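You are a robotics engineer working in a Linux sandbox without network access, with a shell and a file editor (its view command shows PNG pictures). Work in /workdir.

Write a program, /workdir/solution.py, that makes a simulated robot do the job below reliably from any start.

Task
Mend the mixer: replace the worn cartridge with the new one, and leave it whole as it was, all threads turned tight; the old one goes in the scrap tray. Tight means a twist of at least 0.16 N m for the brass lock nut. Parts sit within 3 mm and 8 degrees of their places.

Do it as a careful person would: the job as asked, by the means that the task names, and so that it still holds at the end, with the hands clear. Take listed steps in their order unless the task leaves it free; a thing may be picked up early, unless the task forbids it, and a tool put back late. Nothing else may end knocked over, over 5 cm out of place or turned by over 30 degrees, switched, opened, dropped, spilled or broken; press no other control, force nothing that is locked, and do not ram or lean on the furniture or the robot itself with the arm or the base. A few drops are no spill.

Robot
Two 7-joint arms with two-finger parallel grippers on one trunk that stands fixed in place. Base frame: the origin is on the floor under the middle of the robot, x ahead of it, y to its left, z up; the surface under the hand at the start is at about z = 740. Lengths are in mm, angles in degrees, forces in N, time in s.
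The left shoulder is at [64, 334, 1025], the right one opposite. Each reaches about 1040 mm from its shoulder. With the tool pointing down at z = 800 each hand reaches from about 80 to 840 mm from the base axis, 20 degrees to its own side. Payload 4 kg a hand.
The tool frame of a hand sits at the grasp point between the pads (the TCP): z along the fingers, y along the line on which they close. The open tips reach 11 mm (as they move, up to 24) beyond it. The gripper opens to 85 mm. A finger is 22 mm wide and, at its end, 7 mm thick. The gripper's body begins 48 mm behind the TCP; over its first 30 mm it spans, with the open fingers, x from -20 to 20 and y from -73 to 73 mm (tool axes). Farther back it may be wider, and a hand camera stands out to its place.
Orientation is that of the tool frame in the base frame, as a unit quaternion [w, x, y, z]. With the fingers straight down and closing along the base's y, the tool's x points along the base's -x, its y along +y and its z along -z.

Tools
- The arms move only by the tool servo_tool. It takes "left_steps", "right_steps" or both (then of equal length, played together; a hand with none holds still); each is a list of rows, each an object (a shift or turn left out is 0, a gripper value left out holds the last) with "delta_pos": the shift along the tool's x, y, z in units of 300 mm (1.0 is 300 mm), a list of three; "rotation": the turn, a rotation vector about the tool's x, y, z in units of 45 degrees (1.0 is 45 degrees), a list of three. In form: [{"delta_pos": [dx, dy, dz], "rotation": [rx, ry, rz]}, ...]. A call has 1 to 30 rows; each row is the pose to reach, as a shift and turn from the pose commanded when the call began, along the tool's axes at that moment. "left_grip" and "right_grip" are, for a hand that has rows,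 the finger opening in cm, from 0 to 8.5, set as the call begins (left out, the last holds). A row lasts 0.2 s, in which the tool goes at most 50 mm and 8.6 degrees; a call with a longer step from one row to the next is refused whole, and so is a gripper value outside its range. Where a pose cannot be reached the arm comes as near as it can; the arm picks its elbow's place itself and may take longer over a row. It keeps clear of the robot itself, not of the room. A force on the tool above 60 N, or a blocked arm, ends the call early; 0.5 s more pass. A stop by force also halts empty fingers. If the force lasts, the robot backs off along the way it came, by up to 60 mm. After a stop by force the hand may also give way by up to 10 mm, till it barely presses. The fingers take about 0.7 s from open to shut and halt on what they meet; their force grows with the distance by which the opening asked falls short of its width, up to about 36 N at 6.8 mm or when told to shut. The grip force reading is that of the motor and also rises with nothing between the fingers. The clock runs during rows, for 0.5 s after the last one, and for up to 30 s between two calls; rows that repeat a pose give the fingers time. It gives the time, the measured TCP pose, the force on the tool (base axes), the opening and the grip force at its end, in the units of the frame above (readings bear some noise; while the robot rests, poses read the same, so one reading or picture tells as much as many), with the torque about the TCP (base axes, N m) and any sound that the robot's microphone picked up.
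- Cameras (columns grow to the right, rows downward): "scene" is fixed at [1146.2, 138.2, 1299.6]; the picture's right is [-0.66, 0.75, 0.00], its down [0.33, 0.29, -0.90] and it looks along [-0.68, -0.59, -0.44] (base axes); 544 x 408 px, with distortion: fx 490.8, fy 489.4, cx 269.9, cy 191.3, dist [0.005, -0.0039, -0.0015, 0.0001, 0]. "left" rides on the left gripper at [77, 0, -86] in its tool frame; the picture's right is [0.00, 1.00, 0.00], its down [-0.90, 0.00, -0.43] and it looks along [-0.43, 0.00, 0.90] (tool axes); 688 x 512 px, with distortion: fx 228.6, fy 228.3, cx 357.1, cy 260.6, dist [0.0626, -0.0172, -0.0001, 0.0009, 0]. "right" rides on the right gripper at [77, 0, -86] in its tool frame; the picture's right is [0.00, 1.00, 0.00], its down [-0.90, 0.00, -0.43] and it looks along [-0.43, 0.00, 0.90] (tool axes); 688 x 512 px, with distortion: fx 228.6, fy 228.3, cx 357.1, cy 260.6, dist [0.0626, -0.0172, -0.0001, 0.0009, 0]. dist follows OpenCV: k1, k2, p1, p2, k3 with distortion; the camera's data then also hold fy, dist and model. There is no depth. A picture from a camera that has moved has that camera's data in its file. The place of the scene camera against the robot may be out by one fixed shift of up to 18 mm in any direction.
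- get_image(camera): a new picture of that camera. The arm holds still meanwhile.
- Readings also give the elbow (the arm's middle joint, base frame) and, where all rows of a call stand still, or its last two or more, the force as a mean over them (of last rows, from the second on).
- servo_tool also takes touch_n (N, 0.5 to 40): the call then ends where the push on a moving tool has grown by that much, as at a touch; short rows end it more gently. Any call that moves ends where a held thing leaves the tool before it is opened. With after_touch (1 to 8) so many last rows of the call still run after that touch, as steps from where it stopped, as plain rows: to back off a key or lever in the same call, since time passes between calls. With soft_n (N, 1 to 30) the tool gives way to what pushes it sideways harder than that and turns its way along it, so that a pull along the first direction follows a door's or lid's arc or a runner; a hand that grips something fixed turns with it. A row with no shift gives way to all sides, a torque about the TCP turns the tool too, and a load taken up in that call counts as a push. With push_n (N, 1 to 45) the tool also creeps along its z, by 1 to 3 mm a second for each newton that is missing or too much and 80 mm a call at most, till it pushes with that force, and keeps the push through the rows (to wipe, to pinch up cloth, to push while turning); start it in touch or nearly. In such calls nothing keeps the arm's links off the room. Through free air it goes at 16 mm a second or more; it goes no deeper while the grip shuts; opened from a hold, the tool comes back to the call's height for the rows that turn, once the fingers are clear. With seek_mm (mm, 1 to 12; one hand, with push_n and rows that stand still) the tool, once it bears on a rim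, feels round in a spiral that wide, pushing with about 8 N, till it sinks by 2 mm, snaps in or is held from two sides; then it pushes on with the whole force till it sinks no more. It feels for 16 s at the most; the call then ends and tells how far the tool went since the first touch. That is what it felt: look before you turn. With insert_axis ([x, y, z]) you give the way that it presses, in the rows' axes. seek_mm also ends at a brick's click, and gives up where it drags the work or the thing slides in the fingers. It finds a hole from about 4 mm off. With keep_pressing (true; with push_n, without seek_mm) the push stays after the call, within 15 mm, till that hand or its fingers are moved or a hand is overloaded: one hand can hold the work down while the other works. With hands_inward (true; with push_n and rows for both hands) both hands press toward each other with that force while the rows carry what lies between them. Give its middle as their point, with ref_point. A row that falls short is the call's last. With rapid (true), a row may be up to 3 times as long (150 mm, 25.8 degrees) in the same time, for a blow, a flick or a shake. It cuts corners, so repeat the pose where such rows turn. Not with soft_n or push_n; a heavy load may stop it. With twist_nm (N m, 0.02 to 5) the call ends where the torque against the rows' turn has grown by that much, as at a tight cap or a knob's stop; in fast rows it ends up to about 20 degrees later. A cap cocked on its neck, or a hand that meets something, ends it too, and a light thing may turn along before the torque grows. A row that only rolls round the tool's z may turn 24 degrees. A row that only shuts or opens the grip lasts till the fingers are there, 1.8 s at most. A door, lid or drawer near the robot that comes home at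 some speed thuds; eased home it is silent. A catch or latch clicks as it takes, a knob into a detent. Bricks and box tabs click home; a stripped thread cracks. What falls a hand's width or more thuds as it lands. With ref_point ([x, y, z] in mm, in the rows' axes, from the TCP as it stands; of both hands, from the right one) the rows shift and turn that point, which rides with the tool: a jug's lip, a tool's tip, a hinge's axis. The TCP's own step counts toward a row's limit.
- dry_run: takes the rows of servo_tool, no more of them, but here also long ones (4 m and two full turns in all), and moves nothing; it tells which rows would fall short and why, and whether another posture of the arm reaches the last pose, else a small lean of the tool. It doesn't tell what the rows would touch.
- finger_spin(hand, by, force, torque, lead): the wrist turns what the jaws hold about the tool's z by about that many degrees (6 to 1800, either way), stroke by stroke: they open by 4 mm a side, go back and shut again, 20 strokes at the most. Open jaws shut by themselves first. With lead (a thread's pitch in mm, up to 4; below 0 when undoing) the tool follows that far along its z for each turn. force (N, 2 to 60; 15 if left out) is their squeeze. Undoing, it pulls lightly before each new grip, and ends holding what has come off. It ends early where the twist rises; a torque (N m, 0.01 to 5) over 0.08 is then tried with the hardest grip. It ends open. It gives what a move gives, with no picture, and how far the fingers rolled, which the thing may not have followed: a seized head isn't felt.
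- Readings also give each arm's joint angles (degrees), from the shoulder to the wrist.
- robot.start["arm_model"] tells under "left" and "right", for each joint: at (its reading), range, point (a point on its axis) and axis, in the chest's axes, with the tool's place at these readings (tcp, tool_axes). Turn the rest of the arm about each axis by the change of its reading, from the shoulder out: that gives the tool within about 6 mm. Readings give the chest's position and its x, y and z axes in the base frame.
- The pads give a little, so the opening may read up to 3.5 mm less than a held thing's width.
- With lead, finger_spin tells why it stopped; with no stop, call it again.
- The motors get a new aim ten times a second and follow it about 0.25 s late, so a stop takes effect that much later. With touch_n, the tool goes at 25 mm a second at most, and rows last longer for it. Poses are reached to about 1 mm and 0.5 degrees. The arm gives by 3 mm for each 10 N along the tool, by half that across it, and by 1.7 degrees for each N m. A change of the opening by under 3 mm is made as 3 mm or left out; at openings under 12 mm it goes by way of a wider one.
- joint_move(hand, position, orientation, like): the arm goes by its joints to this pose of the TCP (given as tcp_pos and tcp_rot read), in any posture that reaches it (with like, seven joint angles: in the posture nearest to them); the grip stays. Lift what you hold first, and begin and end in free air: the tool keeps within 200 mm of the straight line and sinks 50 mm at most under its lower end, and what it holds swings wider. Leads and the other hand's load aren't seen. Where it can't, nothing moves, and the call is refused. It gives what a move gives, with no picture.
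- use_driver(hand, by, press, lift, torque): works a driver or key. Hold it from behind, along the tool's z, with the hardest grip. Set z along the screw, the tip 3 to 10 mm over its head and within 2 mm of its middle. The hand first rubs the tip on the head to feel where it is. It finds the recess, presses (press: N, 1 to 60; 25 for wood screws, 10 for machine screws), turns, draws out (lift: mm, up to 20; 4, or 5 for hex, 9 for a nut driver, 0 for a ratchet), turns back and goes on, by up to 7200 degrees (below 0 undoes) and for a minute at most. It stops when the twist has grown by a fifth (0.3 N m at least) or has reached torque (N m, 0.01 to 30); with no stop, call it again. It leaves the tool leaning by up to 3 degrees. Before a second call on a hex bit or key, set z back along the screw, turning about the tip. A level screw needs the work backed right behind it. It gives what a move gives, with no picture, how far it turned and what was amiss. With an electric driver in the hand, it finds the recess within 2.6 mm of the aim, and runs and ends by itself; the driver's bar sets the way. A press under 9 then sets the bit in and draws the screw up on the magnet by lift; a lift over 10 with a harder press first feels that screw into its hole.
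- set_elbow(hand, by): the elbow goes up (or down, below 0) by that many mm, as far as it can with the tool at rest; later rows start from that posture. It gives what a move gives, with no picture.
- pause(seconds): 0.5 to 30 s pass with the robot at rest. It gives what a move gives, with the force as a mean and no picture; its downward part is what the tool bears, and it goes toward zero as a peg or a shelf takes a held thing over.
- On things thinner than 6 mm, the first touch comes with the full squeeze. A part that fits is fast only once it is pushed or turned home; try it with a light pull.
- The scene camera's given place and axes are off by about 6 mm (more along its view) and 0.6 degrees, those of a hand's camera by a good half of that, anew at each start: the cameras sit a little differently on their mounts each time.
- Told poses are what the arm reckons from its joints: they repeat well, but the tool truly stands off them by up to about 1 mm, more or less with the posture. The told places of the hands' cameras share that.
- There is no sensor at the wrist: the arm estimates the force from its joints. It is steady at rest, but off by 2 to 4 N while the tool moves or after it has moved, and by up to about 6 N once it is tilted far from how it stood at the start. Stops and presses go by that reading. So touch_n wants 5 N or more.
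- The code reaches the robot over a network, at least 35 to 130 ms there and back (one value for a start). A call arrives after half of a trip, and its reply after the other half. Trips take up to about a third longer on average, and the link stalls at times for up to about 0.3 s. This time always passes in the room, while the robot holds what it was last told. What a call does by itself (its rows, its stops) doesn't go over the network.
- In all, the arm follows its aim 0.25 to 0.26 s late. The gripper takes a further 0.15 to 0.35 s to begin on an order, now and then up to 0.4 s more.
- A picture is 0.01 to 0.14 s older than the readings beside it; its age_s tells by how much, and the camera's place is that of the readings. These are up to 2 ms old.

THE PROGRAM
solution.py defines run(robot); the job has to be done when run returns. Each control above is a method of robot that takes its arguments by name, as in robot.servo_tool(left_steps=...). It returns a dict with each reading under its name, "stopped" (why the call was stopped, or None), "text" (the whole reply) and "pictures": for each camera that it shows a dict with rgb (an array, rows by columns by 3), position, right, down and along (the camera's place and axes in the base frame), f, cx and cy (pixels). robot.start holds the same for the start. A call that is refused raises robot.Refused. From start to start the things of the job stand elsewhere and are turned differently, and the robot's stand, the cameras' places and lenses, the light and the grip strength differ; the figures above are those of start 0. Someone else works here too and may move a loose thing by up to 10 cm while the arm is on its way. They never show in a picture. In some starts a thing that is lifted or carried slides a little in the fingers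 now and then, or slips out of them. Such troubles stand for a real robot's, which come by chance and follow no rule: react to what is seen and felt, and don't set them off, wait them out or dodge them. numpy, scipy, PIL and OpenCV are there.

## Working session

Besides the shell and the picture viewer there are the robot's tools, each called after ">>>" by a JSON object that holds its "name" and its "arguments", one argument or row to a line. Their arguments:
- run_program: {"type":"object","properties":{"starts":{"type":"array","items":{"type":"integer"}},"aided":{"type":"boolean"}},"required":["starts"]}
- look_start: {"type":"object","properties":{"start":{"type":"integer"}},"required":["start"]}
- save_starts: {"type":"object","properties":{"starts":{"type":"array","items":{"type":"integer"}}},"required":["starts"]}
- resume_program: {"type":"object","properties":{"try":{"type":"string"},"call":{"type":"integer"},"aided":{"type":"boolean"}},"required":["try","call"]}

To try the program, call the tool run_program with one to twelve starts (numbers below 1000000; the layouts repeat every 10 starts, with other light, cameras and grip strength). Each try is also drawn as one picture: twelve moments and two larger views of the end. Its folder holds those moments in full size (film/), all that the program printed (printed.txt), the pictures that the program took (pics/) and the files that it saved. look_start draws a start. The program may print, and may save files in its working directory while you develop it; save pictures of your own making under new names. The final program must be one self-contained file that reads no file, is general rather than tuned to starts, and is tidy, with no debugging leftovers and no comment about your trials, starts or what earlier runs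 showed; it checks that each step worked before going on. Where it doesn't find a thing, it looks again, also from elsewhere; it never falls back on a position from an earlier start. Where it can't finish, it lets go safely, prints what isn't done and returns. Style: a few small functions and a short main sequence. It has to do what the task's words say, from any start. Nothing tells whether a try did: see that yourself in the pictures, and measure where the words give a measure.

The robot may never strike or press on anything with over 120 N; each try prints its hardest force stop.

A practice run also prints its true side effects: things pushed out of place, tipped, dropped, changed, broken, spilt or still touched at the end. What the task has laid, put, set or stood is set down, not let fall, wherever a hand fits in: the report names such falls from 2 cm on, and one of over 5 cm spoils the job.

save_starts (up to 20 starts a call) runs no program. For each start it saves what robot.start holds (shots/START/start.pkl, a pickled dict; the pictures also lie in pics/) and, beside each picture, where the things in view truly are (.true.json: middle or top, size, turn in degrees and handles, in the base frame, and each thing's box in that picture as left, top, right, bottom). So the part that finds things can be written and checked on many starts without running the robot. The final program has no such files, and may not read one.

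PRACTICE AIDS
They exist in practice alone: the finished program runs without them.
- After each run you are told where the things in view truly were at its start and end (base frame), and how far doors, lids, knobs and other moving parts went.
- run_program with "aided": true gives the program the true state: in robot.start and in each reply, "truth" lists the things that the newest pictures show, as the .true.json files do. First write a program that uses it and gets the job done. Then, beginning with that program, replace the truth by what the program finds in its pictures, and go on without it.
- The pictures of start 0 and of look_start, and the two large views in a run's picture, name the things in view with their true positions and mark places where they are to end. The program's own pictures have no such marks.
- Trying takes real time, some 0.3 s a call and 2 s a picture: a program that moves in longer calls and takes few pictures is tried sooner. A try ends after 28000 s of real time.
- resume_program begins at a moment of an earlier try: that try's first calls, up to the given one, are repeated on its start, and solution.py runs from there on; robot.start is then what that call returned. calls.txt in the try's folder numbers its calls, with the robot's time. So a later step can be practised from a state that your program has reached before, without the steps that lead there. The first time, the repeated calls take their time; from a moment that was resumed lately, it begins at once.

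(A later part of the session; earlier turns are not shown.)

View /workdir/pics/m.png

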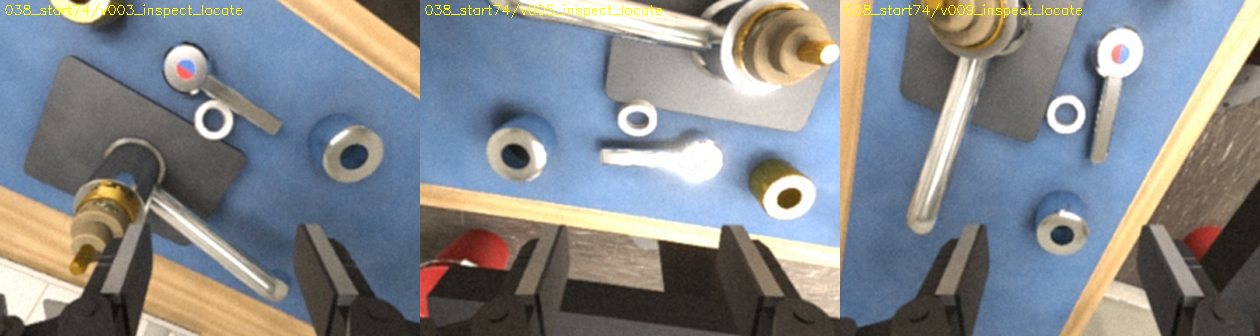

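```bash
cd /workdir; ls; wc -l solution.py dev/part1.py dev/part2.py; cat dev/build.sh; cat dev/part2.py
```

```text
dev
pics
runs
shots
solution.py
start0
  1028 solution.py
   284 dev/part1.py
   744 dev/part2.py
  2056 total
#!/bin/bash
cd /workdir
if [ "$1" = final ]; then cat dev/part1.py dev/part2.py > solution.py; else cat dev/part1.py dev/part2.py dev/debug.py > solution.py; fi
python -m pyflakes solution.py 2>/dev/null; python -c "import ast;ast.parse(open('solution.py').read())"; wc -l solution.py


# ---------------------------------------------------------------- Moving

def pointing_down(yaw, tilt=0):
    """The orientation of a hand; a tilt leans it about the line on which it closes, and raises its camera."""
    return Rotation.from_euler('ZY', [yaw, 180 + tilt], degrees=True)


def upright_hand(part):
    """Cylinders [x, y, bottom, radius] about the TCP that cover a hand, opened for a part."""
    return np.array([(-77, 0, 60, 32), (0, 0, 48, 45)] + [
        (0, side * y, bottom, radius) for side in (1, -1)
        for y, bottom, radius in ((part.width / 2 + 12, -TIPS, 11), (part.width / 2 + 22, 0, 14), (53, 25, 22))])


LEANING_HAND = np.array([(-115, 0, 35, 35), (110, 0, 55, 45), (160, 0, 90, 48), (220, 0, 130, 55)] + [
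    cylinder for side in (1, -1)
    for cylinder in ((0, 32 * side, 0, 27), (40 * side, 0, 0, 22), (45, 45 * side, 40, 30), (-35, 45 * side, 55, 30))])


def room(hand, pose, things):
    """The least gap between things and a hand whose TCP is at a pose."""
    places = placed(hand, np.array([pose]))[0]
    return gaps(np.c_[places[:, :2], hand[:, 3]], things)[places[:, 2:] < things[:, 3] + 8].min(initial=20)


class Arm:
    """One arm, with its fingers pointing down."""

    def __init__(self, robot, hand):
        self.robot, self.hand, self.side = robot, hand, 1 if hand == 'left' else -1
        self.shoulder = np.add(robot.start['chest position'], robot.start['arm_model'][hand]['point'][1])
        self.mount, self.view, self.held, self.told = np.zeros(6), None, None, ''
        self.read(robot.start)
        self.settle()

    def read(self, reply):
        self.place = np.array(reply[self.hand + '_tcp_pos'])
        self.turn = Rotation.from_quat(np.roll(reply[self.hand + '_tcp_rot'], -1))
        self.yaw = heading(self.turn.apply([-1, 0, 0]))
        self.opening, self.wrist = reply[self.hand + '_opening'], reply[self.hand + '_joint angles'][6]
        self.told += reply['text']
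        return reply

    def settle(self, share=1.0):
        """Draws the commanded pose, which is only reckoned, toward the measured one."""
        if share == 1:
            self.aim, self.aim_turn = self.place, self.turn
        self.aim = self.aim + share * (self.place - self.aim)
        self.aim_turn = self.aim_turn * Rotation.from_rotvec(share * (self.aim_turn.inv() * self.turn).as_rotvec())
        back = self.aim_turn.apply([-1, 0, 0])
        self.aim_yaw, self.aim_tilt = heading(back), -np.degrees(np.arcsin(back[2]))

    def azimuth(self, xy):
        return heading(xy[:2] - self.shoulder[:2])

    def twist(self, yaw, xy):
        return (yaw - self.azimuth(xy)) % 360

    def allows(self, yaw, xy):
        return TWIST[0] <= self.twist(yaw, xy) <= TWIST[1]

    def span(self, z):
        """How far from its shoulder the arm reaches at a height."""
        return np.sqrt(REACH ** 2 - (z + WRIST - self.shoulder[2]) ** 2)

    def reaches(self, xy, z):
        return 280 < apart(xy, self.shoulder) <= self.span(z)

    def within(self, xy, z):
        """The nearest place that the arm reaches at a height."""
        return self.shoulder[:2] + unit(self.azimuth(xy)) * min(apart(xy, self.shoulder), self.span(z))

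    def servo(self, rows, grip=None, **options):
        """Runs rows and tells why they were stopped, if they were."""
        options[self.hand + '_steps'] = rows
        if grip is not None:
            options[self.hand + '_grip'] = min(grip, 85) / 10
        stopped = self.read(self.robot.servo_tool(**options))['stopped']
        if stopped:
            self.settle()
        if self.held and (abs(self.opening - self.held.width) > 4 or 'left the tool' in (stopped or '')):
            self.settle()
            part, self.held = self.held, None
            raise Mishap(f'the {part.name} is not in the fingers')
        return stopped

    def turn_to(self, yaw, xy):
        """The turn to a yaw, the way round that the wrist allows."""
        short = wrap(yaw - self.aim_yaw)
        swing = wrap(self.azimuth(xy) - self.azimuth(self.aim))
        rough = self.twist(yaw, xy) - (180 - self.side * self.wrist) + swing
        return short if abs(short) < 3 and abs(swing) < 10 else rough + wrap(short - rough)

    def move(self, xy=None, z=None, yaw=None, grip=None, step=35, touch=None, tilt=0):
        """Goes straight to a pose, by one step in each row; tells whether a touch ended the way."""
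        goal = np.r_[self.aim[:2] if xy is None else xy[:2], self.aim[2] if z is None else z]
        yaw = self.aim_yaw if yaw is None else yaw
        for _ in range(8):
            turn, way = self.turn_to(yaw, goal), np.linalg.norm(goal - self.aim)
            angle = np.hypot(turn, tilt - self.aim_tilt)
            if way < 0.5 and angle < 0.5 and grip is None:
                return False
            count = int(np.ceil(max(way / step, angle / 8, 1)))
            path = np.linspace([*self.aim, self.aim_yaw, self.aim_tilt], [*goal, self.aim_yaw + turn, tilt], count + 1)[1:]
            path, back = path[:21 if abs(turn) > 170 else 29], self.aim_turn.inv()
            rows = [{'delta_pos': (back.apply(row[:3] - self.aim) / 300).tolist(),
                     'rotation': ((back * pointing_down(*row[3:])).as_rotvec(degrees=True) / 45).tolist()} for row in path]
            stopped = self.servo(rows + rows[-1:], grip, **({'touch_n': touch} if touch else {}))
            if stopped and 'left the tool' in stopped:
                continue
            if stopped and touch:
                return True
            missed = np.linalg.norm(self.place - path[-1, :3])
            self.aim, self.aim_turn = path[-1, :3], pointing_down(*path[-1, 3:])
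            self.settle(1 if stopped or missed > 2.5 else 0.3)
            if stopped or missed > 6:
                break
            if len(path) == count:
                return False
        raise Mishap(f'the {self.hand} hand did not get where it was sent')

    def roll(self, angle, rise=0.0, **options):
        """Turns the hand about its own axis; tells whether that was stopped."""
        shares = np.linspace(0, 1, int(abs(angle) / 24) + 2)[1:]
        stopped = self.servo([{'delta_pos': [0, 0, -rise * share / 300], 'rotation': [0, 0, -angle * share / 45]}
                              for share in shares], **options)
        if not stopped:
            self.aim, self.aim_yaw = self.aim + [0, 0, rise], self.aim_yaw + angle
            self.aim_turn = self.aim_turn * Rotation.from_euler('z', -angle, degrees=True)
        return bool(stopped)

    def feel(self, z):
        """Goes down until it touches; tells how far above the expected height that was."""
        return self.place[2] - z if self.move(z=z - 12, step=4, touch=6.5) else -np.inf

    def insert(self, z):
        """Lowers the held part to a height, feeling for the way in if it meets a rim; tells whether it got there."""
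        if self.feel(z) > 3.5:
            self.servo([{}] * 5, push_n=10, seek_mm=5)
            self.settle()
        return -6 < self.place[2] - z <= 3.5

    def press(self, force):
        self.servo([{}] * 10, push_n=force)
        self.servo([{'delta_pos': [0, 0, -45 / 300]}] * 2)
        self.settle()

    def grasp(self, part):
        self.held = part
        self.servo([{}], grip=0)

    def release(self, opening):
        self.held = None
        self.servo([{}], grip=opening)

    def look(self):
        self.view = View(self.robot.get_image(camera=self.hand)['pictures'][self.hand], self.mount)
        return self.view

    def rest(self, by_joints=False):
        """Goes out of the other arm's way; by its joints, it also takes a posture far from their ends."""
        place, yaw = self.shoulder + [280, 120 * self.side, 85], 100 * self.side
        if not by_joints:
            return self.move(place, place[2], yaw, grip=85)
        posture = [-self.side * self.azimuth(place), 0, 0, 95, 0, 85, self.side * (180 - self.twist(yaw, place))]
        with suppress(self.robot.Refused):
            self.read(self.robot.joint_move(hand=self.hand, position=place.tolist(), like=posture,
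                                            orientation=np.roll(pointing_down(yaw).as_quat(), 1).tolist()))
        self.settle()

    def can_lean(self, pose):
        """Whether the wrist stays in easy reach while the hand leans at a pose."""
        return all(330 < apart(pose[:2] + WRIST * np.sin(np.radians(tilt)) * unit(pose[3]), self.shoulder) < REACH - 20
                   for tilt in (0, *LEANS))


# ---------------------------------------------------------------- The work place

class Bench:
    """Knows where the tap, the board and the loose things are, and takes the hands to them."""

    def __init__(self, robot):
        self.robot, self.arms = robot, [Arm(robot, 'left'), Arm(robot, 'right')]
        self.arm = self.main = self.arms[0]
        self.floor, self.board = BOARD, None
        self.places, self.forms = {}, {}           # where each loose thing is, and how it stands or lies
        self.tap, self.offset = None, np.zeros(2)  # the offset leads from the foot plate's middle to the axis
        self.retries = 0                           # of the present step; each looks at things from other sides
        self.thread = THREAD                       # how far the lock nut is screwed on
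        self.lever_set = self.held_turn = 0        # the lever's yaw against the tap; a held part's against the hand

    def other(self, arm):
        return self.arms[arm is self.arms[0]]

    def switch(self, arm):
        if arm is not self.arm:
            self.rise()
            self.arm.rest()
        self.arm = arm

    def rise(self):
        z = max(self.floor + TRAVEL, self.arm.aim[2])
        self.arm.move(self.arm.within(self.arm.aim, z), z)

    def travel(self, xy, z, yaw, grip=None):
        """Takes the hand to a pose, over the top of everything unless it is nearly there."""
        arm, high = self.arm, max(z, self.floor + TRAVEL)
        if apart(xy, arm.aim) > 15 or abs(wrap(yaw - arm.aim_yaw)) > 20:
            self.rise()
            arm.move(arm.within(xy, high), high, yaw, grip)
            grip = None
        arm.move(arm.within(xy, z), z, yaw, grip)

    def survey(self):
        """Finds the tap, the board, the tray and the new cartridge, and chooses the arm that works on the tap."""
        for arm in self.arms:
            arm.rest(by_joints=True)
        views = [View(picture) for picture in self.robot.start['pictures'].values()]
        for x, y in [(450, 250), (450, -250), (550, 0), (400, 550), (400, -550), (None, None)]:
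            self.tap, score = max((view.search(PLATE, [550, 0, self.floor], 650) for view in views), key=lambda a: a[1])
            if score > 0.7 and self.overlook():
                break
            if x is None:
                raise Stuck('the tap was not found')
            self.switch(self.arms[y < 0])
            self.arm.move(np.array([x, y]), self.floor + 330, 180)
            views = [self.arm.look()]
        for thing in (TRAY, NEW):
            if thing.name not in self.places:
                self.locate(thing, self.arm)
        self.main = min(self.arms, key=lambda arm: (
            not arm.reaches(self.tap, self.floor + TRAVEL - 10),
            sum(not arm.reaches(pose, self.floor + 136) for pose in self.places.values()), apart(self.tap, arm.shoulder)))

    def overlook(self):
        """Looks at the whole board from high over the supposed tap; tells whether the tap is there."""
        self.switch(min(self.arms, key=lambda arm: apart(self.tap, arm.shoulder)))
        yaw = min(self.tap[3] + 90, self.tap[3] - 90, key=lambda a: abs(self.arm.twist(a, self.tap) - 180))
        for ahead in (60, 20):
            self.travel(self.tap[:2] + ahead * unit(yaw), self.floor + 290, yaw)
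            view = self.arm.look()
            lever, score = view.search(LEVER, self.tap[:3] + [0, 0, LEVER.seat], 100)
            plate, plate_score = view.search(PLATE, [*lever[:2], self.floor], 8)
            if min(score, plate_score) > 0.7:
                self.tap = np.r_[lever[:2], self.floor, aligned(plate[3], lever[3])]
                self.board = view.blue_patch(self.tap)
                for thing in (TRAY, NEW):
                    self.spot(view, thing, self.tap, 520)
                return True
        return False

    def ground(self, points):
        """The height of what lies under points: the board, the tap's foot plate or the tray's bottom."""
        tray = self.places.get(TRAY.name)
        in_tray = tray is not None and inside(points, (tray, (105, 105), tray[3])) > 0
        return self.floor + PLATE.height * (inside(points, (self.tap, (190, 130), self.tap[3])) > 0) + 4 * in_tray

    def stance(self):
        """The yaw at which the hand works on the tap."""
        return self.tap[3] + (0 if self.main.allows(self.tap[3], self.tap) else 180)

    def calibrate(self):
        """Feels the tap's height, and finds how the camera sits on its mount from views of the lever's dot."""
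        self.switch(self.main)
        arm = self.main
        self.travel(self.tap, self.floor + TRAVEL, self.stance())
        arm.move(self.see_lever(), grip=0)
        error = arm.feel(self.floor + LEVER.seat + LEVER.height + TIPS)
        if not np.isfinite(error):
            raise Stuck('the top of the tap was not felt')
        self.floor += error
        for pose in (self.tap, *self.places.values()):
            pose[2] = self.floor
        arm.move(z=self.floor + TRAVEL - 20)
        views, dots, inward = [], [], arm.azimuth(self.tap) + 180 + (0, 20, -20)[self.retries % 3]
        for twist, side, shift in ((70, 0, 0), (250, 0, 0), (250, 70, 50), (160, -70, 50), (70, 70, 50)):
            arm.move(self.tap[:2] + shift * unit(inward + side), self.floor + TRAVEL - 20, inward + 180 + twist, grip=85)
            dot = self.see_lever(DOT)[:3] + [0, 0, LEVER.height]
            views.append(arm.view)
            dots.append(arm.view.pixels(dot))

        def misses(guess):
            dot = np.r_[guess[6:], self.floor + LEVER.seat + LEVER.height]
            off = [view.remount(guess[:6]).pixels(dot) - seen for view, seen in zip(views, dots)]
            return np.r_[np.ravel(off) / 0.5, guess[:6] / [3, 3, 6, 0.35, 0.35, 0.35]]
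        best = least_squares(misses, np.r_[arm.mount, self.tap[:2]])
        if np.abs(best.fun).max() > 5:
            raise Mishap('the views of the tap do not agree')
        arm.mount, self.tap[:2] = best.x[:6], best.x[6:]

    def see_lever(self, edges=LEVER.edges):
        """The pose of the lever on the tap; the hand steps aside if a glare hides the lever's dot."""
< truncated lines 310-416 >
...(pose)]
        rooms = [min(room(LEANING_HAND, pose, things), inside(pose, self.board) - 35) for pose in poses]
        if max(rooms, default=-np.inf) < -10:
            raise Stuck(f'there is no room to stand the {arm.held.name} up')
        return poses[np.argmax(rooms)]

    def hover(self, thing, pose, arm, turn):
        """Takes a hand over a thing's supposed place: the given hand if it reaches, else the other."""
        held = self.arm.held
        z = pose[2] + thing.height + (held.hold + 28 if held else 45)
        arm = arm if arm.reaches(pose, z) else self.other(arm)
        if not arm.reaches(pose, z):
            return False
        self.use(arm)
        part = held or (WORN if thing is TRAY else self.forms[thing.name])
        yaw = arm.azimuth(pose) + np.clip(arm.twist(self.clear_yaw(part, pose) + turn + 90 * part.fallen, pose), *TWIST)
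        if room(upright_hand(part), [*pose[:2], z, yaw], self.obstacles(but=part)) < 0:
            z = self.floor + TRAVEL
        self.travel(pose, z, yaw, None if held else part.width + 22)
        return True

    def inspect(self, thing, arm, shunned):
        """Whether a thing is where it is supposed to be, or near there, seen from right above and from several sides."""
        turns, guess = [70 * self.retries + turn for turn in (0, 120, 240)], self.places[thing.name]
        for _ in range(5):
            if not turns or not self.hover(thing, guess, arm, turns[0]):
                break
            score = self.spot(self.arm.look(), thing, guess, 150, shunned)
            if score and apart(self.places[thing.name], guess) > 12:
                guess = self.places[thing.name]
            elif score > self.forms[thing.name].needs:
                return True
            else:
                turns.pop(0)
        shunned.append(guess)
        return False

    def locate(self, thing, arm):
        """Finds a thing on the board and makes sure of it from close by; ends with a hand over it."""
        centre, size, yaw = self.board
        stations = [centre + share * max(size) * unit(yaw + 90 * (size[1] > size[0])) for share in (0, -0.3, 0.3)]
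        for turn in (90, 0, 180):
            shunned = []
            for station in stations:
                if thing.name in self.places and self.inspect(thing, arm, shunned):
                    return self.places[thing.name]
                if not self.arm.held and not self.arm.reaches(station, self.floor + TRAVEL):
                    self.switch(min(self.arms, key=lambda one: apart(one.shoulder, station)))
                yaw = self.tap[3] + (turn if self.arm.allows(self.tap[3] + turn, station) else 90)
                self.travel(station, self.floor + TRAVEL + 20, yaw)
                self.spot(self.arm.look(), thing, station, 450, shunned)
        raise Stuck(f'the {thing.name} was not found on the board within reach')

    def pick(self, part, arm):
        """Picks a part off the board; one that has fallen over is first rolled clear and stood up."""
        top = 0
        for _ in range(12):
            pose, form = self.locate(part, arm), self.forms[part.name]
            if form.fallen and part.height < part.width:  # the ends of a short part look alike
                pose[3] = aligned(pose[3], top)
            if form.fallen and form.marks and self.roll_clear(form, pose):
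                continue
            self.lift(form, pose)
            if not form.fallen:
                return
            top = self.tip_over(backward=abs(self.held_turn) > 90)
        raise Stuck(f'the {part.name} could not be stood up')

    def lift(self, part, pose):
        """Grips the part that the hand is over, and raises it a little."""
        arm, yaw = self.arm, self.clear_yaw(part, pose)
        self.travel(pose, arm.aim[2] if abs(wrap(yaw - arm.aim_yaw)) < 20 else self.floor + TRAVEL, yaw)
        if arm.move(z=pose[2] + part.hold, step=5, touch=10):
            if arm.place[2] > pose[2] + part.hold + PLATE.height + 3:
                raise Mishap(f'the fingers met something on their way to the {part.name}')
            arm.move(z=arm.place[2] + 2)  # a fingertip stands on the foot plate
        arm.grasp(part)
        arm.move(z=arm.aim[2] + 30, step=10)
        self.held_turn = wrap(pose[3] - arm.yaw)
        del self.places[part.name]

    def way_out(self, part, pose):
        """The direction across a lying part in which it has to be rolled to make room for the fingers, or none."""
        for other in PARTS:
            known = self.places.get(other.name, pose)
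            if 0 < apart(known, pose) < 130 and not self.spot(self.arm.view, other, known, 60):
                self.places[other.name] = known
        hand, things, across = upright_hand(part), self.obstacles(but=part), unit(pose[3] + 90)

        def worth(shift):
            place = pose + [*shift * across, 0, 0]
            grip = [*place[:2], place[2] + part.hold, self.clear_yaw(part, place)]
            return min(room(hand, grip, things), inside(place, self.board) - 20, 0) - abs(shift) / 10
        return np.sign(max(range(-60, 61, 20), key=worth)) * across

    def roll_clear(self, part, pose):
        """Rolls a lying part a little under the fingertips, if it has to be; tells whether it was."""
        arm, way, top = self.arm, self.way_out(part, pose), pose[2] + part.height + TIPS
        if not way.any():
            return False
        yaw = max((yaw for yaw in (pose[3] + 90, pose[3] - 90) if arm.allows(yaw, pose)),
                  key=lambda yaw: room(upright_hand(part), [*pose[:2], top, yaw], self.obstacles(but=part)))
        self.travel(pose[:2] - 8 * way, self.floor + TRAVEL, yaw, grip=0)
        touched = abs(arm.feel(top)) < 8
        if touched:
            arm.move(z=arm.place[2] - 2)
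            arm.move(pose[:2] + 28 * way, step=4)
            self.places[part.name] = pose + [*18 * way, 0, 0]
        arm.move(z=self.floor + TRAVEL)
        arm.release(part.width + 22)
        return touched

    def tip_over(self, backward):
        """Raises the held part's end away from the camera, or the other; tells where its underside then faces."""
        arm, form, pose = self.arm, self.arm.held, self.tipping_spot()
        first, last = LEANS[::-1] if backward else LEANS
        self.travel(pose, self.floor + form.hold + 30, pose[3])
        arm.feel(self.floor + form.hold)
        self.places[form.name] = pose
        arm.release(form.width + 10)
        arm.move(z=self.floor + form.hold, tilt=first)
        arm.grasp(form)
        arm.move(z=self.floor + 70, tilt=first)
        arm.move(tilt=last)
        arm.move(z=self.floor + 15, step=4, touch=6.5, tilt=last)
        arm.release(form.width + 20)
        arm.move(z=self.floor + 140, tilt=last)
        return pose[3] + 180 * backward

    def set_down(self, pose, yaw):
        """Stands the held part at a pose, and lets go only once it is borne; tells whether it was."""
        arm, part = self.arm, self.arm.held
        self.travel(pose, pose[2] + part.hold + 30, yaw)
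        if abs(arm.feel(pose[2] + part.hold)) > 18:
            return False
        self.places[part.name], self.forms[part.name] = pose, part
        arm.release(part.width + 20)
        arm.move(z=pose[2] + part.height + 45, step=25)
        return True

    def park(self, shared=False):
        """Sets the held part down on a free spot of the board."""
        part, shunned = self.arm.held, []
        for _ in range(3):
            pose = self.free_spot(part, self.tap[3], shared, shunned)
            yaw = self.tap[3] - self.held_turn if part is LEVER else self.clear_yaw(part, pose)
            if self.set_down(pose, yaw):
                return self.locate(part, self.arm)
            shunned.append(pose)
        raise Stuck(f'the {part.name} could not be set down')

    def use(self, arm):
        """Changes to an arm; a held part is passed on by way of the board."""
        part = self.arm.held
        if part and arm is not self.arm:
            self.park(shared=True)
            self.pick(part, arm)
        self.switch(arm)


# ---------------------------------------------------------------- The steps of the job

def turn_nut(bench, angle):
    """Turns the lock nut by one stroke, with a new grip; tells whether a rising twist stopped that."""
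    arm = bench.arm
    arm.release(NUT.width + 10)
    arm.move(bench.tap)
    arm.roll(TWIST[angle < 0] - arm.twist(arm.aim_yaw, arm.aim))
    arm.grasp(NUT)
    bench.thread = max(bench.thread - angle, 0)
    return arm.roll(angle, PITCH * angle / 360, twist_nm=0.5)


def unscrew(bench):
    """Undoes the lock nut until it follows a light pull."""
    arm = bench.arm
    for _ in range(12):
        if bench.thread > 0:
            turn_nut(bench, min(bench.thread + 60, STROKE))
        elif arm.move(z=arm.aim[2] + 10, step=2, touch=8):
            turn_nut(bench, -100)  # a nut that has caught on its thread's start only turns inward
        else:
            return
    arm.release(NUT.width + 20)
    raise Stuck('the lock nut does not come off')


def screw_home(bench):
    """Runs the lock nut down in long strokes, then tightens it by feel."""
    arm = bench.arm
    while bench.thread < THREAD - STROKE:
        if turn_nut(bench, -STROKE):
            unscrew(bench)
            raise Mishap('the lock nut did not take its thread')
    arm.held, bench.thread = None, THREAD
    for _ in range(4):
        reply = arm.read(bench.robot.finger_spin(hand=arm.hand, by=900, lead=PITCH, force=20, torque=TIGHT))
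        arm.settle()
        if 'torque asked' in (reply['stopped'] or '') and reply.get('fingers rolled', 0) < 20:
            return
    raise Stuck('the lock nut does not get tight')


def press_shroud(bench):
    """Presses on the shroud's top with the fingertips until it snaps in."""
    arm, top = bench.arm, bench.floor + SHROUD.seat + SHROUD.height + TIPS
    for force in (32, 38, 44):
        if 'snap' in arm.told:
            return
        arm.move(bench.tap, top + 30, step=20)
        arm.move(grip=28)
        arm.move(z=top + 8)
        if abs(arm.feel(top)) > 5:
            raise Mishap('the shroud is not felt in its place')
        arm.press(force)
    if 'snap' not in arm.told:
        raise Stuck('the shroud does not snap in')


def lift_off(bench, part):
    """Takes a part off the tap; tells whether it was there."""
    bench.switch(bench.main)
    arm, view = bench.arm, bench.view_tap(part.width + 20)
    if part is SHROUD and bench.on_tap(view, part):
        bench.true_up(view.fit(part.edges, np.r_[bench.tap[:2], bench.floor + part.seat, arm.yaw], [1.5, 1.5, 0, 0]))
    try:
        if part is LEVER:
            bench.held_turn = bench.see_lever()[3] - arm.yaw
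        arm.move(bench.tap, bench.floor + TRAVEL - 20)
        if not arm.move(z=bench.seat(part) + part.hold, step=5, touch=10):
            arm.grasp(part)
    except Mishap:
        arm.release(part.width + 20)
        return False
    if not arm.held:
        raise Mishap(f'the fingers met something on their way to the {part.name}')
    if part is NUT:
        unscrew(bench)
    arm.move(bench.tap, bench.floor + TRAVEL, step=10)
    return True


def take(bench, part):
    """Gets a part into a hand, from the tap or from the board."""
    if bench.arm.held and bench.arm.held is not part:
        bench.park()
    if not bench.arm.held and (part.name in bench.places or not lift_off(bench, part)):
        bench.pick(part, bench.main)


def take_off(bench, part):
    """Moves a part from the tap to a free spot of the board."""
    take(bench, part)
    bench.park()


def scrap(bench, part):
    """Stands a part in the scrap tray."""
    take(bench, part)
    for _ in range(3):
        pose = bench.locate(TRAY, bench.arm) + [0, 0, 4, 0]
        if bench.set_down(pose, bench.arm.aim_yaw):
            break
    if bench.arm.held or apart(bench.locate(part, bench.arm), pose) > 30:
        raise Mishap(f'the {part.name} is not in the tray')


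def put_on(bench, part):
    """Puts a part in its place on the tap and makes it fast."""
    if part.name not in bench.places:  # it has slipped, and may lie askew
        take_off(bench, part)
    take(bench, part)
    bench.use(bench.main)
    arm, view = bench.arm, bench.view_tap()
    guess = np.r_[arm.place - [0, 0, part.hold + 2], arm.yaw + (bench.held_turn if part is LEVER else 0)]
    held = view.fit(part.edges, guess, [0, 0, 4, 2 * (part is LEVER)])
    seat = bench.seat(part) + arm.place[2] - held[2]
    arm.move(bench.tap, yaw=arm.yaw + (wrap(bench.tap[3] + bench.lever_set - held[3]) if part is LEVER else 0))
    arm.told = ''
    if not arm.insert(seat):
        if part is NUT:
            unscrew(bench)
        bench.park()
        raise Mishap(f'the {part.name} did not go to its seat')
    if part is NUT:
        screw_home(bench)
    else:
        arm.release(part.width + 20)
    if part is SHROUD:
        press_shroud(bench)
    arm.move(z=bench.floor + TRAVEL, step=25)
    if not bench.on_tap(bench.view_tap(85), part):
        raise Mishap(f'the {part.name} is not seen to sit as it should')


def prepare(bench, _):
    """Finds and measures the tap, and notes how its lever is turned."""
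    bench.survey()
    bench.calibrate()
    bench.view_tap()
    lever = bench.see_lever()
    bench.true_up(lever)
    bench.lever_set = lever[3] - bench.tap[3]


def attempt(bench, step, part):
    """Does a step, again after each mishap."""
    for bench.retries in range(RETRIES + 1):
        try:
            return step(bench, part)
        except Mishap as mishap:
            if bench.retries == RETRIES:
                raise
            print(f'Trying again: {mishap}.')
            if not bench.arm.held:
                bench.arm.release(max(bench.arm.opening, part.width + 20))
            bench.arm.move(z=min(bench.arm.aim[2] + 60, bench.floor + TRAVEL), step=10)


def withdraw(bench):
    """Sets down what is still held and takes the hand away."""
    if bench.arm.held:
        bench.park()
    bench.switch(bench.other(bench.arm))


def run(robot):
    bench, undone = Bench(robot), []
    steps = [(prepare, PLATE), *[(take_off, part) for part in (LEVER, SHROUD, NUT, RING)], (take, WORN), (scrap, WORN),
             *[(put_on, part) for part in (NEW, RING, NUT, SHROUD, LEVER)]]
    while steps:
        step, part = steps.pop(0)
        try:
            attempt(bench, step, part)
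        except (Stuck, robot.Refused) as reason:
            print(f'Given up: {reason}.')
            undone.append((step, part))
            if step is not scrap:  # the mixer can be put together wherever the old cartridge lies
                break
    print(*[f'Not done: {step.__name__} {part.name}.' for step, part in undone + steps] or ['The mixer is mended.'], sep='\n')
    try:
        withdraw(bench)
    except (Stuck, robot.Refused) as reason:
        print(f'The hand could not withdraw: {reason}.')
```

```bash
cd /workdir; sed -n 305,420p dev/part2.py
```

```text
        for _ in range(5):
            self.travel(self.tap, self.floor + TRAVEL, self.stance(), grip)
            view = self.arm.look()
            offset = np.r_[self.offset @ [unit(self.tap[3]), unit(self.tap[3] + 90)], 0, 0]
            found = view.search(PLATE, self.tap, 150)[0]
            found[3] = aligned(found[3], self.tap[3])
            plates = np.array([view.fit(PLATE.edges, self.tap - offset, [1.5, 1.5, 0, 1.5]),
                               view.fit(PLATE.edges, found, [4, 4, 0, 2])])
            plate = plates[np.argmax(view.contrast(PLATE.edges, plates, 1) * [1.1, 1])]
            before, self.tap = self.tap, plate + offset
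            if apart(before, self.tap) < 3 and abs(before[3] - plate[3]) < 4:
                return view
        raise Stuck('the tap is not seen clearly')

    def true_up(self, pose):
        """Takes the middle of a part on the tap as the tap's axis from now on."""
        self.offset = self.offset + np.array([unit(self.tap[3]), unit(self.tap[3] + 90)]) @ (pose[:2] - self.tap[:2])
        self.tap[:2] = pose[:2]

    def seat(self, part):
        """The height of a part's foot on the tap."""
        return self.floor + part.seat + (PITCH * (THREAD - self.thread) / 360 if part is NUT else 0)

    def on_tap(self, view, part):
        """Whether a part is seen in its place on the tap, and the lever also turned as it was."""
        if part is LEVER:
            pose = self.see_lever()
            return apart(pose, self.tap) < 5 and abs(wrap(pose[3] - self.tap[3] - self.lever_set)) < 4
        pose = np.r_[self.tap[:2], self.floor + part.seat, self.arm.yaw]
        return view.match(part.rings[:1], pose[None])[0] > (0.35 if part is RING else 0.65)

    def spot(self, view, thing, centre, radius, shunned=()):
        """Searches a view for a thing on the board, notes where and how it seems to lie, and returns its score."""
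        others = [] if thing is TRAY else self.bodies(thing, TRAY)
        taken = np.vstack([self.tap[:2], *[other[:, :2] for other in others], *[place[:2] for place in shunned]])
        tap = placed(SIGHT_BLOCKS, self.tap[None])[0]

        def allowed(poses):
            poses[:, 2] = self.floor if thing is TRAY else self.ground(poses)
            away = np.linalg.norm(poses[:, None, :2] - taken, axis=2).min(axis=1) > 25
            poses = poses[away & (inside(poses, self.board) > (5 if form.fallen else -25))]
            return poses[view.sees_past(tap, 25, poses[:, :3] + [0, 0, form.height])]
        self.places.pop(thing.name, None)
        best = found = 0
        for form in [thing, *[form for form in FALLEN if form.name == thing.name]]:
            pose, score = view.search(form, [*centre[:2], self.floor], radius, allowed)
            score -= 0.06 * form.fallen
            if score > 0.6:
                pose = view.fit(form.edges, pose, [2, 2, 0, 3 * bool(form.marks)])
                merit = score + view.contrast(form.edges, pose[None], 1)[0]
                if merit > best:
                    self.places[thing.name], self.forms[thing.name], best, found = pose, form, merit, score
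        return found

    def bodies(self, *but):
        """The cylinders that cover each loose thing but the given ones."""
        return [discs(self.forms[name], pose) for name, pose in self.places.items() if all(name != one.name for one in but)]

    def obstacles(self, but):
        """Cylinders that cover the tap, the other loose things, and whatever may stand behind the board."""
        (centre, size, _), across = self.board, unit(self.tap[3] + 90)
        behind = centre + across * np.sign(across @ centre) * (min(size) / 2 + 50 + 5000)
        return np.vstack([discs(PLATE, self.tap), *self.bodies(but), [*behind, 5000, self.floor + TRAVEL]])

    def clear_yaw(self, part, pose):
        """The yaw that leaves the hand most room when it holds a part at a pose."""
        arm, hand, things = self.arm, upright_hand(part), self.obstacles(but=part)

        def worth(yaw):
            askew = abs(aligned(yaw - self.tap[3], 0))
            return room(hand, [*pose[:2], pose[2] + part.hold, yaw], things) - askew / 15 - abs(arm.turn_to(yaw, pose)) / 100
        play = np.arange(-30, 31, 15) * (part is LEVER)
        yaws = pose[3] + np.r_[play, play + 180] if part.marks else self.tap[3] + np.arange(0, 360, 15)
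        return max((yaw for yaw in yaws if arm.allows(yaw, pose)), key=worth)

    def free_spot(self, part, yaw, shared=False, shunned=()):
        """A pose on the board near the tap with room for a part and the hand; if shared, for either hand."""
        steps = np.arange(-450, 451, 10)
        spots = self.tap[:2] + np.array(np.meshgrid(steps, steps)).reshape(2, -1).T
        ours = discs(part, np.array([0, 0, 0, yaw])) + np.c_[spots, 0 * spots][:, None]
        things = np.vstack([self.obstacles(but=part), *[discs(part, pose) for pose in shunned]])
        lack = (np.where(things[:, 3] > self.floor + 60, 75, 30) - gaps(ours, things)).max(axis=(1, 2)).clip(0)
        ours_reaches, other_reaches = (np.array([arm.reaches(spot, self.floor + TRAVEL) for spot in spots])
                                       for arm in (self.arm, self.other(self.arm)))
        on_board = (inside(ours, self.board) - ours[..., 2]).min(axis=1) > 12
        fits = on_board & (lack < 20) & ours_reaches & (other_reaches | (not shared))
        if not fits.any():
            raise Stuck(f'there is no room for the {part.name}')
        cost = np.linalg.norm(spots - self.tap[:2], axis=1) + 15 * lack + 60 * other_reaches
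        return np.r_[spots[fits][cost[fits].argmin()], self.floor, yaw]

    def tipping_spot(self):
        """A pose on the board, sideways to the arm, at which the hand has room to lean forward and back."""
        arm, things = self.arm, self.obstacles(but=self.arm.held)
        poses = (np.r_[arm.shoulder[:2] + far * unit(azimuth), self.floor, azimuth + arm.side * twist]
                 for twist in (90, 110, 130, 270, 250, 230) for far in range(340, 670, 15) for azimuth in range(-90, 91, 2))
        poses = [pose for pose in poses if inside(pose, self.board) > 35 and arm.can_lean(pose)]
        rooms = [min(room(LEANING_HAND, pose, things), inside(pose, self.board) - 35) for pose in poses]
        if max(rooms, default=-np.inf) < -10:
            raise Stuck(f'there is no room to stand the {arm.held.name} up')
        return poses[np.argmax(rooms)]

    def hover(self, thing, pose, arm, turn):
        """Takes a hand over a thing's supposed place: the given hand if it reaches, else the other."""
        held = self.arm.held
        z = pose[2] + thing.height + (held.hold + 28 if held else 45)
        arm = arm if arm.reaches(pose, z) else self.other(arm)
        if not arm.reaches(pose, z):
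            return False
        self.use(arm)
        part = held or (WORN if thing is TRAY else self.forms[thing.name])
        yaw = arm.azimuth(pose) + np.clip(arm.twist(self.clear_yaw(part, pose) + turn + 90 * part.fallen, pose), *TWIST)
        if room(upright_hand(part), [*pose[:2], z, yaw], self.obstacles(but=part)) < 0:
            z = self.floor + TRAVEL
        self.travel(pose, z, yaw, None if held else part.width + 22)
        return True
```

```bash
cd /workdir; cat dev/part1.py
```

```text
"""Replaces the cartridge of a mixer tap.

Lengths are in mm, angles in degrees. The pose of a thing is [x, y, z of its foot, yaw].
The yaw of a hand is the direction away from its camera; its fingers close across that direction.
"""
from collections import namedtuple
from contextlib import suppress

import cv2
import numpy as np
from scipy.optimize import least_squares
from scipy.spatial.transform import Rotation

BOARD = 751     # the board's top as expected; a touch on the tap corrects it
TRAVEL = 227    # the TCP's height over the board at which whatever it holds clears the tap
TIPS = 24       # how far the fingertips reach below the TCP
WRIST = 309     # the wrist's height over the TCP
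REACH = 726     # from the shoulder to the wrist
TWIST = 32, 328  # the yaws that a wrist allows, counted from the direction in which its arm reaches
STROKE = TWIST[1] - TWIST[0]
PITCH = 2       # of the lock nut's thread
THREAD = 1440   # how far the lock nut turns between loose and home
LEANS = 52, -33  # the tilts between which a hand gives a fallen part a quarter turn
RETRIES = 5     # of a step after a mishap
TIGHT = 0.3     # the twist that the lock nut is given, in N m


class Stuck(Exception):
    """A step did not work, and there is no way left to make it good."""


class Mishap(Stuck):
    """A step did not work, but it can be tried again."""


def wrap(angle):
    return (angle + 180) % 360 - 180


def aligned(angle, like):
    """An angle or its opposite, whichever is nearer to another."""
    return like + wrap(2 * (angle - like)) / 2


def unit(angle):
    return np.array([np.cos(np.radians(angle)), np.sin(np.radians(angle))])


def heading(vector):
    return np.degrees(np.arctan2(vector[1], vector[0]))


def apart(a, b):
    return np.linalg.norm(np.subtract(a[:2], b[:2]))


def ramp(value, low, high):
    return np.clip((value - low) / (high - low), 0, 1)


# ---------------------------------------------------------------- Seeing

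def arc(radius, height, angles):
    """Points on a level circle, each followed by its normal."""
    x, y = unit(np.asarray(angles))
    return np.c_[radius * x, radius * y, height + 0 * x, x, y, 0 * x]


def circles(*sizes, count=16):
    return np.vstack([arc(radius, height, np.arange(count) * 360 / count) for radius, height in sizes])


def flanks(radius, low, high, count):
    """The two upright outlines of a cylinder."""
    return np.vstack([arc(radius, height, [-100, 100]) for height in np.linspace(low, high, count)])


def line(start, end, height, count):
    x, y = unit(heading(np.subtract(end, start)) + 90)
    return np.c_[np.linspace(start, end, count), np.tile([height, x, y, 0], (count, 1))]


def box(x, y, height):
    return np.vstack([line((15 - x, side * y), (x - 15, side * y), height, 20) for side in (1, -1)] +
                     [line((side * x, 15 - y), (side * x, y - 15), height, 20) for side in (1, -1)])


# hold: the TCP's height over the foot of a gripped part; seat: that foot's height over the board once fitted.
# edges: outlines for an exact fit; rings, marks: shades that tell where the thing is and how it is turned.
# A thing without marks is round, and counts as turned so that its x points away from the camera.
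# body: cylinders (distance along x, radius, height) that cover it; needs: the least score that proves it is there.
Thing = namedtuple('Thing', 'name width height hold seat edges rings marks body fallen needs', defaults=[(), (), False, 0.72])


def lying(part, grip, ground, *sections):
    """A round part on its side, its top toward x, its pose under the grip; sections: (radius, from, to, shade)."""
    axis, (across, up), edges, marks = part.width / 2, unit(np.linspace(15, 165, 16)), [], []
    for radius, low, high, shade in sections:
        low, high = low - grip, high - grip
        strips = [line((low + 3, radius * y), (high - 3, radius * y), axis + radius * z, 10)
                  for y, z in unit(np.array([8, 172, 60, 90, 120])).T]
        ends = [np.c_[x + 0 * up, radius * across, axis + radius * up, 1 + 0 * up, 0 * up, 0 * up] for x in (low, high)]
        edges += strips + ends
        marks.append((shade, np.vstack(strips[2:])))
    _, low, high, shade = sections[0]
    beside = [line((low - grip, y), (high - grip, y), axis, 10) for y in (-axis - 6, axis + 6)]
    beyond = [line((x, -axis), (x, axis), axis, 10) for x in (-grip - 10, part.height - grip + 10)]
    rings = [(shade, circles((axis / 2, 1.9 * axis))), (ground, circles((axis + 18, axis)))]
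    body = [(x - grip, axis, part.width) for x in np.linspace(axis / 2, part.height - axis / 2, 4)]
    return part._replace(height=part.width, hold=28, edges=np.vstack(edges), rings=rings, body=body, fallen=True,
                         marks=marks + [(ground, np.vstack(beside + beyond))])


def upturned(part, ground, shade):
    """A cup-shaped part with its mouth up."""
    radius, top = part.width / 2, part.height
    edges = np.vstack([circles((radius - 2.5, top), count=48), arc(radius, top, FAR), arc(11.5, 3, FAR)])
    rings = [(shade, circles((radius - 3, top))), (ground, circles((radius + 5, top)))]
    return part._replace(hold=28, edges=edges, rings=rings, fallen=True)


FAR = np.linspace(-80, 80, 24)
NEAR = FAR + 180
DOT = np.vstack([circles((7.6, 25), count=48), line((-6, 0), (6, 0), 25, 12)])
CARTRIDGE = np.vstack([arc(3.7, 91, FAR[::2]), arc(4.3, 73, NEAR[::2]), arc(11, 71, FAR), arc(16.6, 0, NEAR),
                       flanks(4.5, 76, 88, 6), flanks(11.2, 58, 69, 6), flanks(17.4, 5, 40, 12)])
STEM = circles((2, 78), (2, 84), (2, 90), count=4)
COLLAR = np.vstack([arc(17.5, 48, NEAR[4:-4:2]), arc(11, 63, NEAR[4:-4:2])])
BODY = np.vstack([arc(17.5, height, NEAR[2:-2:3]) for height in (15, 30)])

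LEVER = Thing('lever', 42, 25, 26, 151,
              np.vstack([DOT, circles((18.3, 24.5), count=48)] + [line((25, y), (90, y), 25, 25) for y in (-7, 7)]),
              [('red or blue', circles((3, 25), (6, 25))), ('metal', circles((9.5, 25), (16, 25)))],
              [('red', line((-4, -4), (4, -4), 25, 4)), ('blue', line((-4, 4), (4, 4), 25, 4)),
               ('metal', line((25, 0), (85, 0), 25, 12))],
              [(0, 21, 25), (40, 10, 25), (65, 10, 25), (90, 10, 25)])
SHROUD = Thing('shroud', 53, 48, 40, 102,
               np.vstack([circles((12, 47.5), count=48), arc(25, 46, FAR), arc(26.7, -0.5, NEAR)]),
               [('metal', circles((14, 47), (22, 46))), ('shaded', circles((10, 47))), ('blue', circles((30, 46)))])
NUT = Thing('lock nut', 48, 42, 38, 103,
            np.vstack([circles((11.5, 42), count=48), arc(22.3, 42, FAR), arc(23.6, 0, NEAR)]),
            [('brass', circles((13.5, 42), (20.5, 42))), ('shaded', circles((9, 42)))])
RING = Thing('thrust ring', 35, 9, 25, 132,
             np.vstack([arc(11, 8, NEAR), arc(17.5, 10, FAR), arc(12, 0, FAR), arc(17.5, 0, NEAR)]),
             [('white', circles((12.5, 9), (16, 9))), ('blue', circles((4, 9))), ('not white', circles((23, 9)))])
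NEW = Thing('new cartridge', 35, 91, 67, 76, CARTRIDGE,
            [('vivid', COLLAR), ('vivid', BODY), ('not blue', STEM)])
WORN = Thing('worn cartridge', 35, 91, 67, 76, CARTRIDGE,
             [('brown', COLLAR), ('brown', BODY), ('brass', STEM), ('red or blue', flanks(24, 5, 30, 4))])
TRAY = Thing('scrap tray', 156, 25, 0, 0, box(55, 55, 25),
             [('red', circles((20, 10), (40, 20), (55, 25))), ('not red', circles((68, 25), (82, 25)))],
             [('red', box(51, 51, 25)), ('not red', box(60, 60, 25))])
PLATE = Thing('tap', 230, 10, 0, 0, box(95, 65, 10),
              [('plain', circles((55, 10))), ('blue', circles((120, 10), count=24))],
              [('plain', box(89, 59, 10)), ('blue', box(102, 72, 10))],
              [(0, 30, 176), (-40, 75, 10), (40, 75, 10), *[(x, 14, 116) for x in range(40, 170, 20)]])
PARTS = LEVER, SHROUD, NUT, RING, NEW, WORN
FALLEN = [lying(NEW, 30, 'not vivid', (17.4, 9, 56, 'vivid'), (11.2, 56, 71, 'vivid'), (4.5, 71, 91, 'not blue'),
                (17.4, 0, 9, 'not blue')),
          lying(WORN, 30, 'not brown', (17.4, 0, 56, 'brown'), (11.2, 56, 71, 'brown'), (4.5, 71, 91, 'brass')),
          lying(NUT, 21, 'not brass', (23.5, 0, 42, 'brass')), upturned(NUT, 'not brass', 'brass'),
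          lying(SHROUD, 24, 'blue', (26.5, 0, 48, 'metal'))._replace(needs=0.84), upturned(SHROUD, 'blue', 'metal')]
SIGHT_BLOCKS = np.array([(0, 0, z) for z in range(60, 170, 15)] + [(x, 0, 100) for x in range(40, 170, 20)])


def placed(points, poses):
    """The points of a thing at each of several poses."""
    x, y, z = points.T[:3]
    cos, sin = unit(poses[:, 3:])
    return np.dstack([x * cos - y * sin, x * sin + y * cos, z + 0 * cos]) + poses[:, None, :3]


def shades(logs):
    """How well each pixel fits each named shade, from 0 to 1."""
    red, green, blue = np.moveaxis(logs, 2, 0)
    is_blue, is_red = ramp(blue - red, 0.1, 0.25), ramp(red - green, 0.2, 0.4) * ramp(blue - green, -0.5, -0.3)
    plain = (1 - is_blue) * ramp(blue - red, -0.45, -0.3)
    board = is_blue >= min(0.9, is_blue.max())
    level, vivid = (value - np.median(value[board]) for value in (green, blue - green))
    brass = ramp(green - blue, 0.3, 0.6) * ramp(red - green, 0.05, 0.15)
    glare = (1 - is_blue) * np.maximum(ramp(level, 0.4, 0.6), ramp(green, 5.35, 5.5)) * ramp(green - red, -0.12, -0.05)
    named = {'blue': is_blue, 'red': is_red, 'red or blue': np.maximum(is_red, is_blue), 'vivid': ramp(vivid, 0.06, 0.16),
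             'brass': np.maximum(brass, glare), 'brown': ramp(red - blue, 0.1, 0.3) * ramp(green - blue, 0, 0.1) * (1 - brass),
             'plain': plain, 'white': plain * ramp(level, 0.1, 0.35), 'metal': plain * ramp(level, -0.5, -0.2),
             'shaded': 1 - ramp(level, -0.4, 0)}
    return named | {'not ' + name: 1 - shade for name, shade in named.items()}


def discs(thing, pose):
    """Upright cylinders [x, y, radius, top] that cover a thing."""
    own = np.array(thing.body or [(0, thing.width / 2, thing.height)], float)
    return np.c_[pose[:2] + own[:, :1] * unit(pose[3]), own[:, 1], pose[2] + own[:, 2]]


def gaps(ours, theirs):
    """The gap between each of our cylinders and each of theirs."""
    return np.linalg.norm(ours[..., None, :2] - theirs[:, :2], axis=-1) - ours[..., None, 2] - theirs[:, 2]


def inside(points, rectangle):
    """How far points lie inside the edge of a rectangle (middle, size, yaw)."""
    middle, size, yaw = rectangle
    offsets = (points[..., :2] - middle[:2]) @ np.c_[unit(yaw), unit(yaw + 90)]
    return np.min(np.divide(size, 2) - np.abs(offsets), axis=-1)


class View:
    """A picture with its camera, in which things can be searched for and measured."""

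    def __init__(self, picture, mount=np.zeros(6)):
        self.picture = picture
        self.lens = np.array([[picture['f'], 0, picture['cx']],
                              [0, picture.get('fy', picture['f']), picture['cy']], [0, 0, 1]])
        rgb = cv2.undistort(picture['rgb'].astype(np.float32), self.lens, np.array(picture.get('dist', [0.] * 5)))
        self.logs = np.log(cv2.GaussianBlur(rgb, (0, 0), 0.7) + 15)
        self.shades = {name: np.pad(shade, 1) for name, shade in shades(self.logs).items()}
        self.remount(mount)

    def remount(self, mount):
        """Corrects the camera's told place by a shift and a turn along its own axes."""
        axes = np.array([self.picture[axis] for axis in ('right', 'down', 'along')])
        self.place = self.picture['position'] + mount[:3] @ axes
        self.axes = Rotation.from_rotvec(mount[3:], degrees=True).as_matrix() @ axes
        return self

    def pixels(self, points):
        seen = (points - self.place) @ (self.lens @ self.axes).T
        return seen[..., :2] / np.maximum(seen[..., 2:], 1)

    def sees_past(self, blocks, radius, points):
        """Whether the line of sight to each point keeps a radius away from all the blocking points."""
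        rays, blocks = points - self.place, blocks - self.place
        along = rays @ blocks.T / np.linalg.norm(rays, axis=1, keepdims=True)
        return (np.square(blocks).sum(axis=1) - along ** 2).min(axis=1) > radius ** 2

    def match(self, patches, poses):
        """How well the shades of a thing fit the picture at each pose, from 0 to 1."""
        score = np.ones(len(poses))
        for name, points in patches:
            shade = self.shades[name]
            at = np.clip(self.pixels(placed(points, poses)) + 1.5, 0, np.array(shade.shape[::-1]) - 1).astype(int)
            score *= shade[at[..., 1], at[..., 0]].mean(axis=1) ** (1 / len(patches))
        return score

    def search(self, thing, centre, radius, allowed=lambda poses: poses):
        """The best pose of a thing round a place and at that place's height, and its score."""
        steps = np.arange(-radius, radius + 1, max(thing.width / 30, 2))
        poses = np.array(np.meshgrid(centre[0] + steps, centre[1] + steps, centre[2], 0)).reshape(4, -1).T
        poses = allowed(poses)
        if not len(poses):
            return None, 0
        if not thing.marks:
            poses[:, 3] = heading((poses[:, :3] - self.place).T)
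        poses = poses[np.argsort(self.match(thing.rings, poses))[-200:]]
        if thing.marks:
            poses = (poses[:, None] + np.outer(np.arange(0, 360, 3), [0, 0, 0, 1])).reshape(-1, 4)
        score = self.match([*thing.rings, *thing.marks], poses)
        return poses[score.argmax()], score.max()

    def blue_patch(self, centre):
        """The rectangle (middle, size, yaw) round the broad blue area about a place."""
        steps = np.arange(-640, 641, 5)
        poses = np.array(np.meshgrid(centre[0] + steps, centre[1] + steps, centre[2], 0)).reshape(4, -1).T
        blue = self.match([('blue', np.zeros((1, 3)))], poses).reshape(len(steps), -1) > 0.5
        broad = cv2.morphologyEx(blue.astype(np.uint8), cv2.MORPH_OPEN, cv2.getStructuringElement(cv2.MORPH_ELLIPSE, (11, 11)))
        if not broad.any():
            raise Stuck('the board was not found')
        return cv2.minAreaRect(poses[broad.ravel() > 0, :2].astype(np.float32))

    def contrast(self, edges, poses, gap):
        sides = [self.pixels(placed(edges[:, :3] + side * edges[:, 3:], poses)) for side in (gap, -gap)]
        steps = np.subtract(*[cv2.remap(self.logs, at.astype(np.float32), None, cv2.INTER_LINEAR) for at in sides])
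        if edges is DOT:  # only its hue tells the dot from what the chrome round it mirrors
            steps -= steps.mean(axis=2, keepdims=True)
        return np.sqrt(np.linalg.norm(steps, axis=2)).mean(axis=1)

    def fit(self, edges, pose, spread):
        """Moves a pose, by about the spread, until the edges lie on those of the picture."""
        random, cover = np.random.default_rng(0), np.diag(np.square(spread))
        for gap in np.geomspace(2, 0.6, 9):
            poses = random.multivariate_normal(pose, cover, 600)
            best = poses[np.argsort(self.contrast(edges, poses, gap))[-40:]]
            pose, cover = best.mean(axis=0), 2 * np.cov(best.T)
        return pose
```

```bash
cd /workdir; dev/build.sh final; cp solution.py dev/solution_final_a.py; grep -n "truth\|open(\|imwrite\|debug" solution.py
```

```text
1028 solution.py
```

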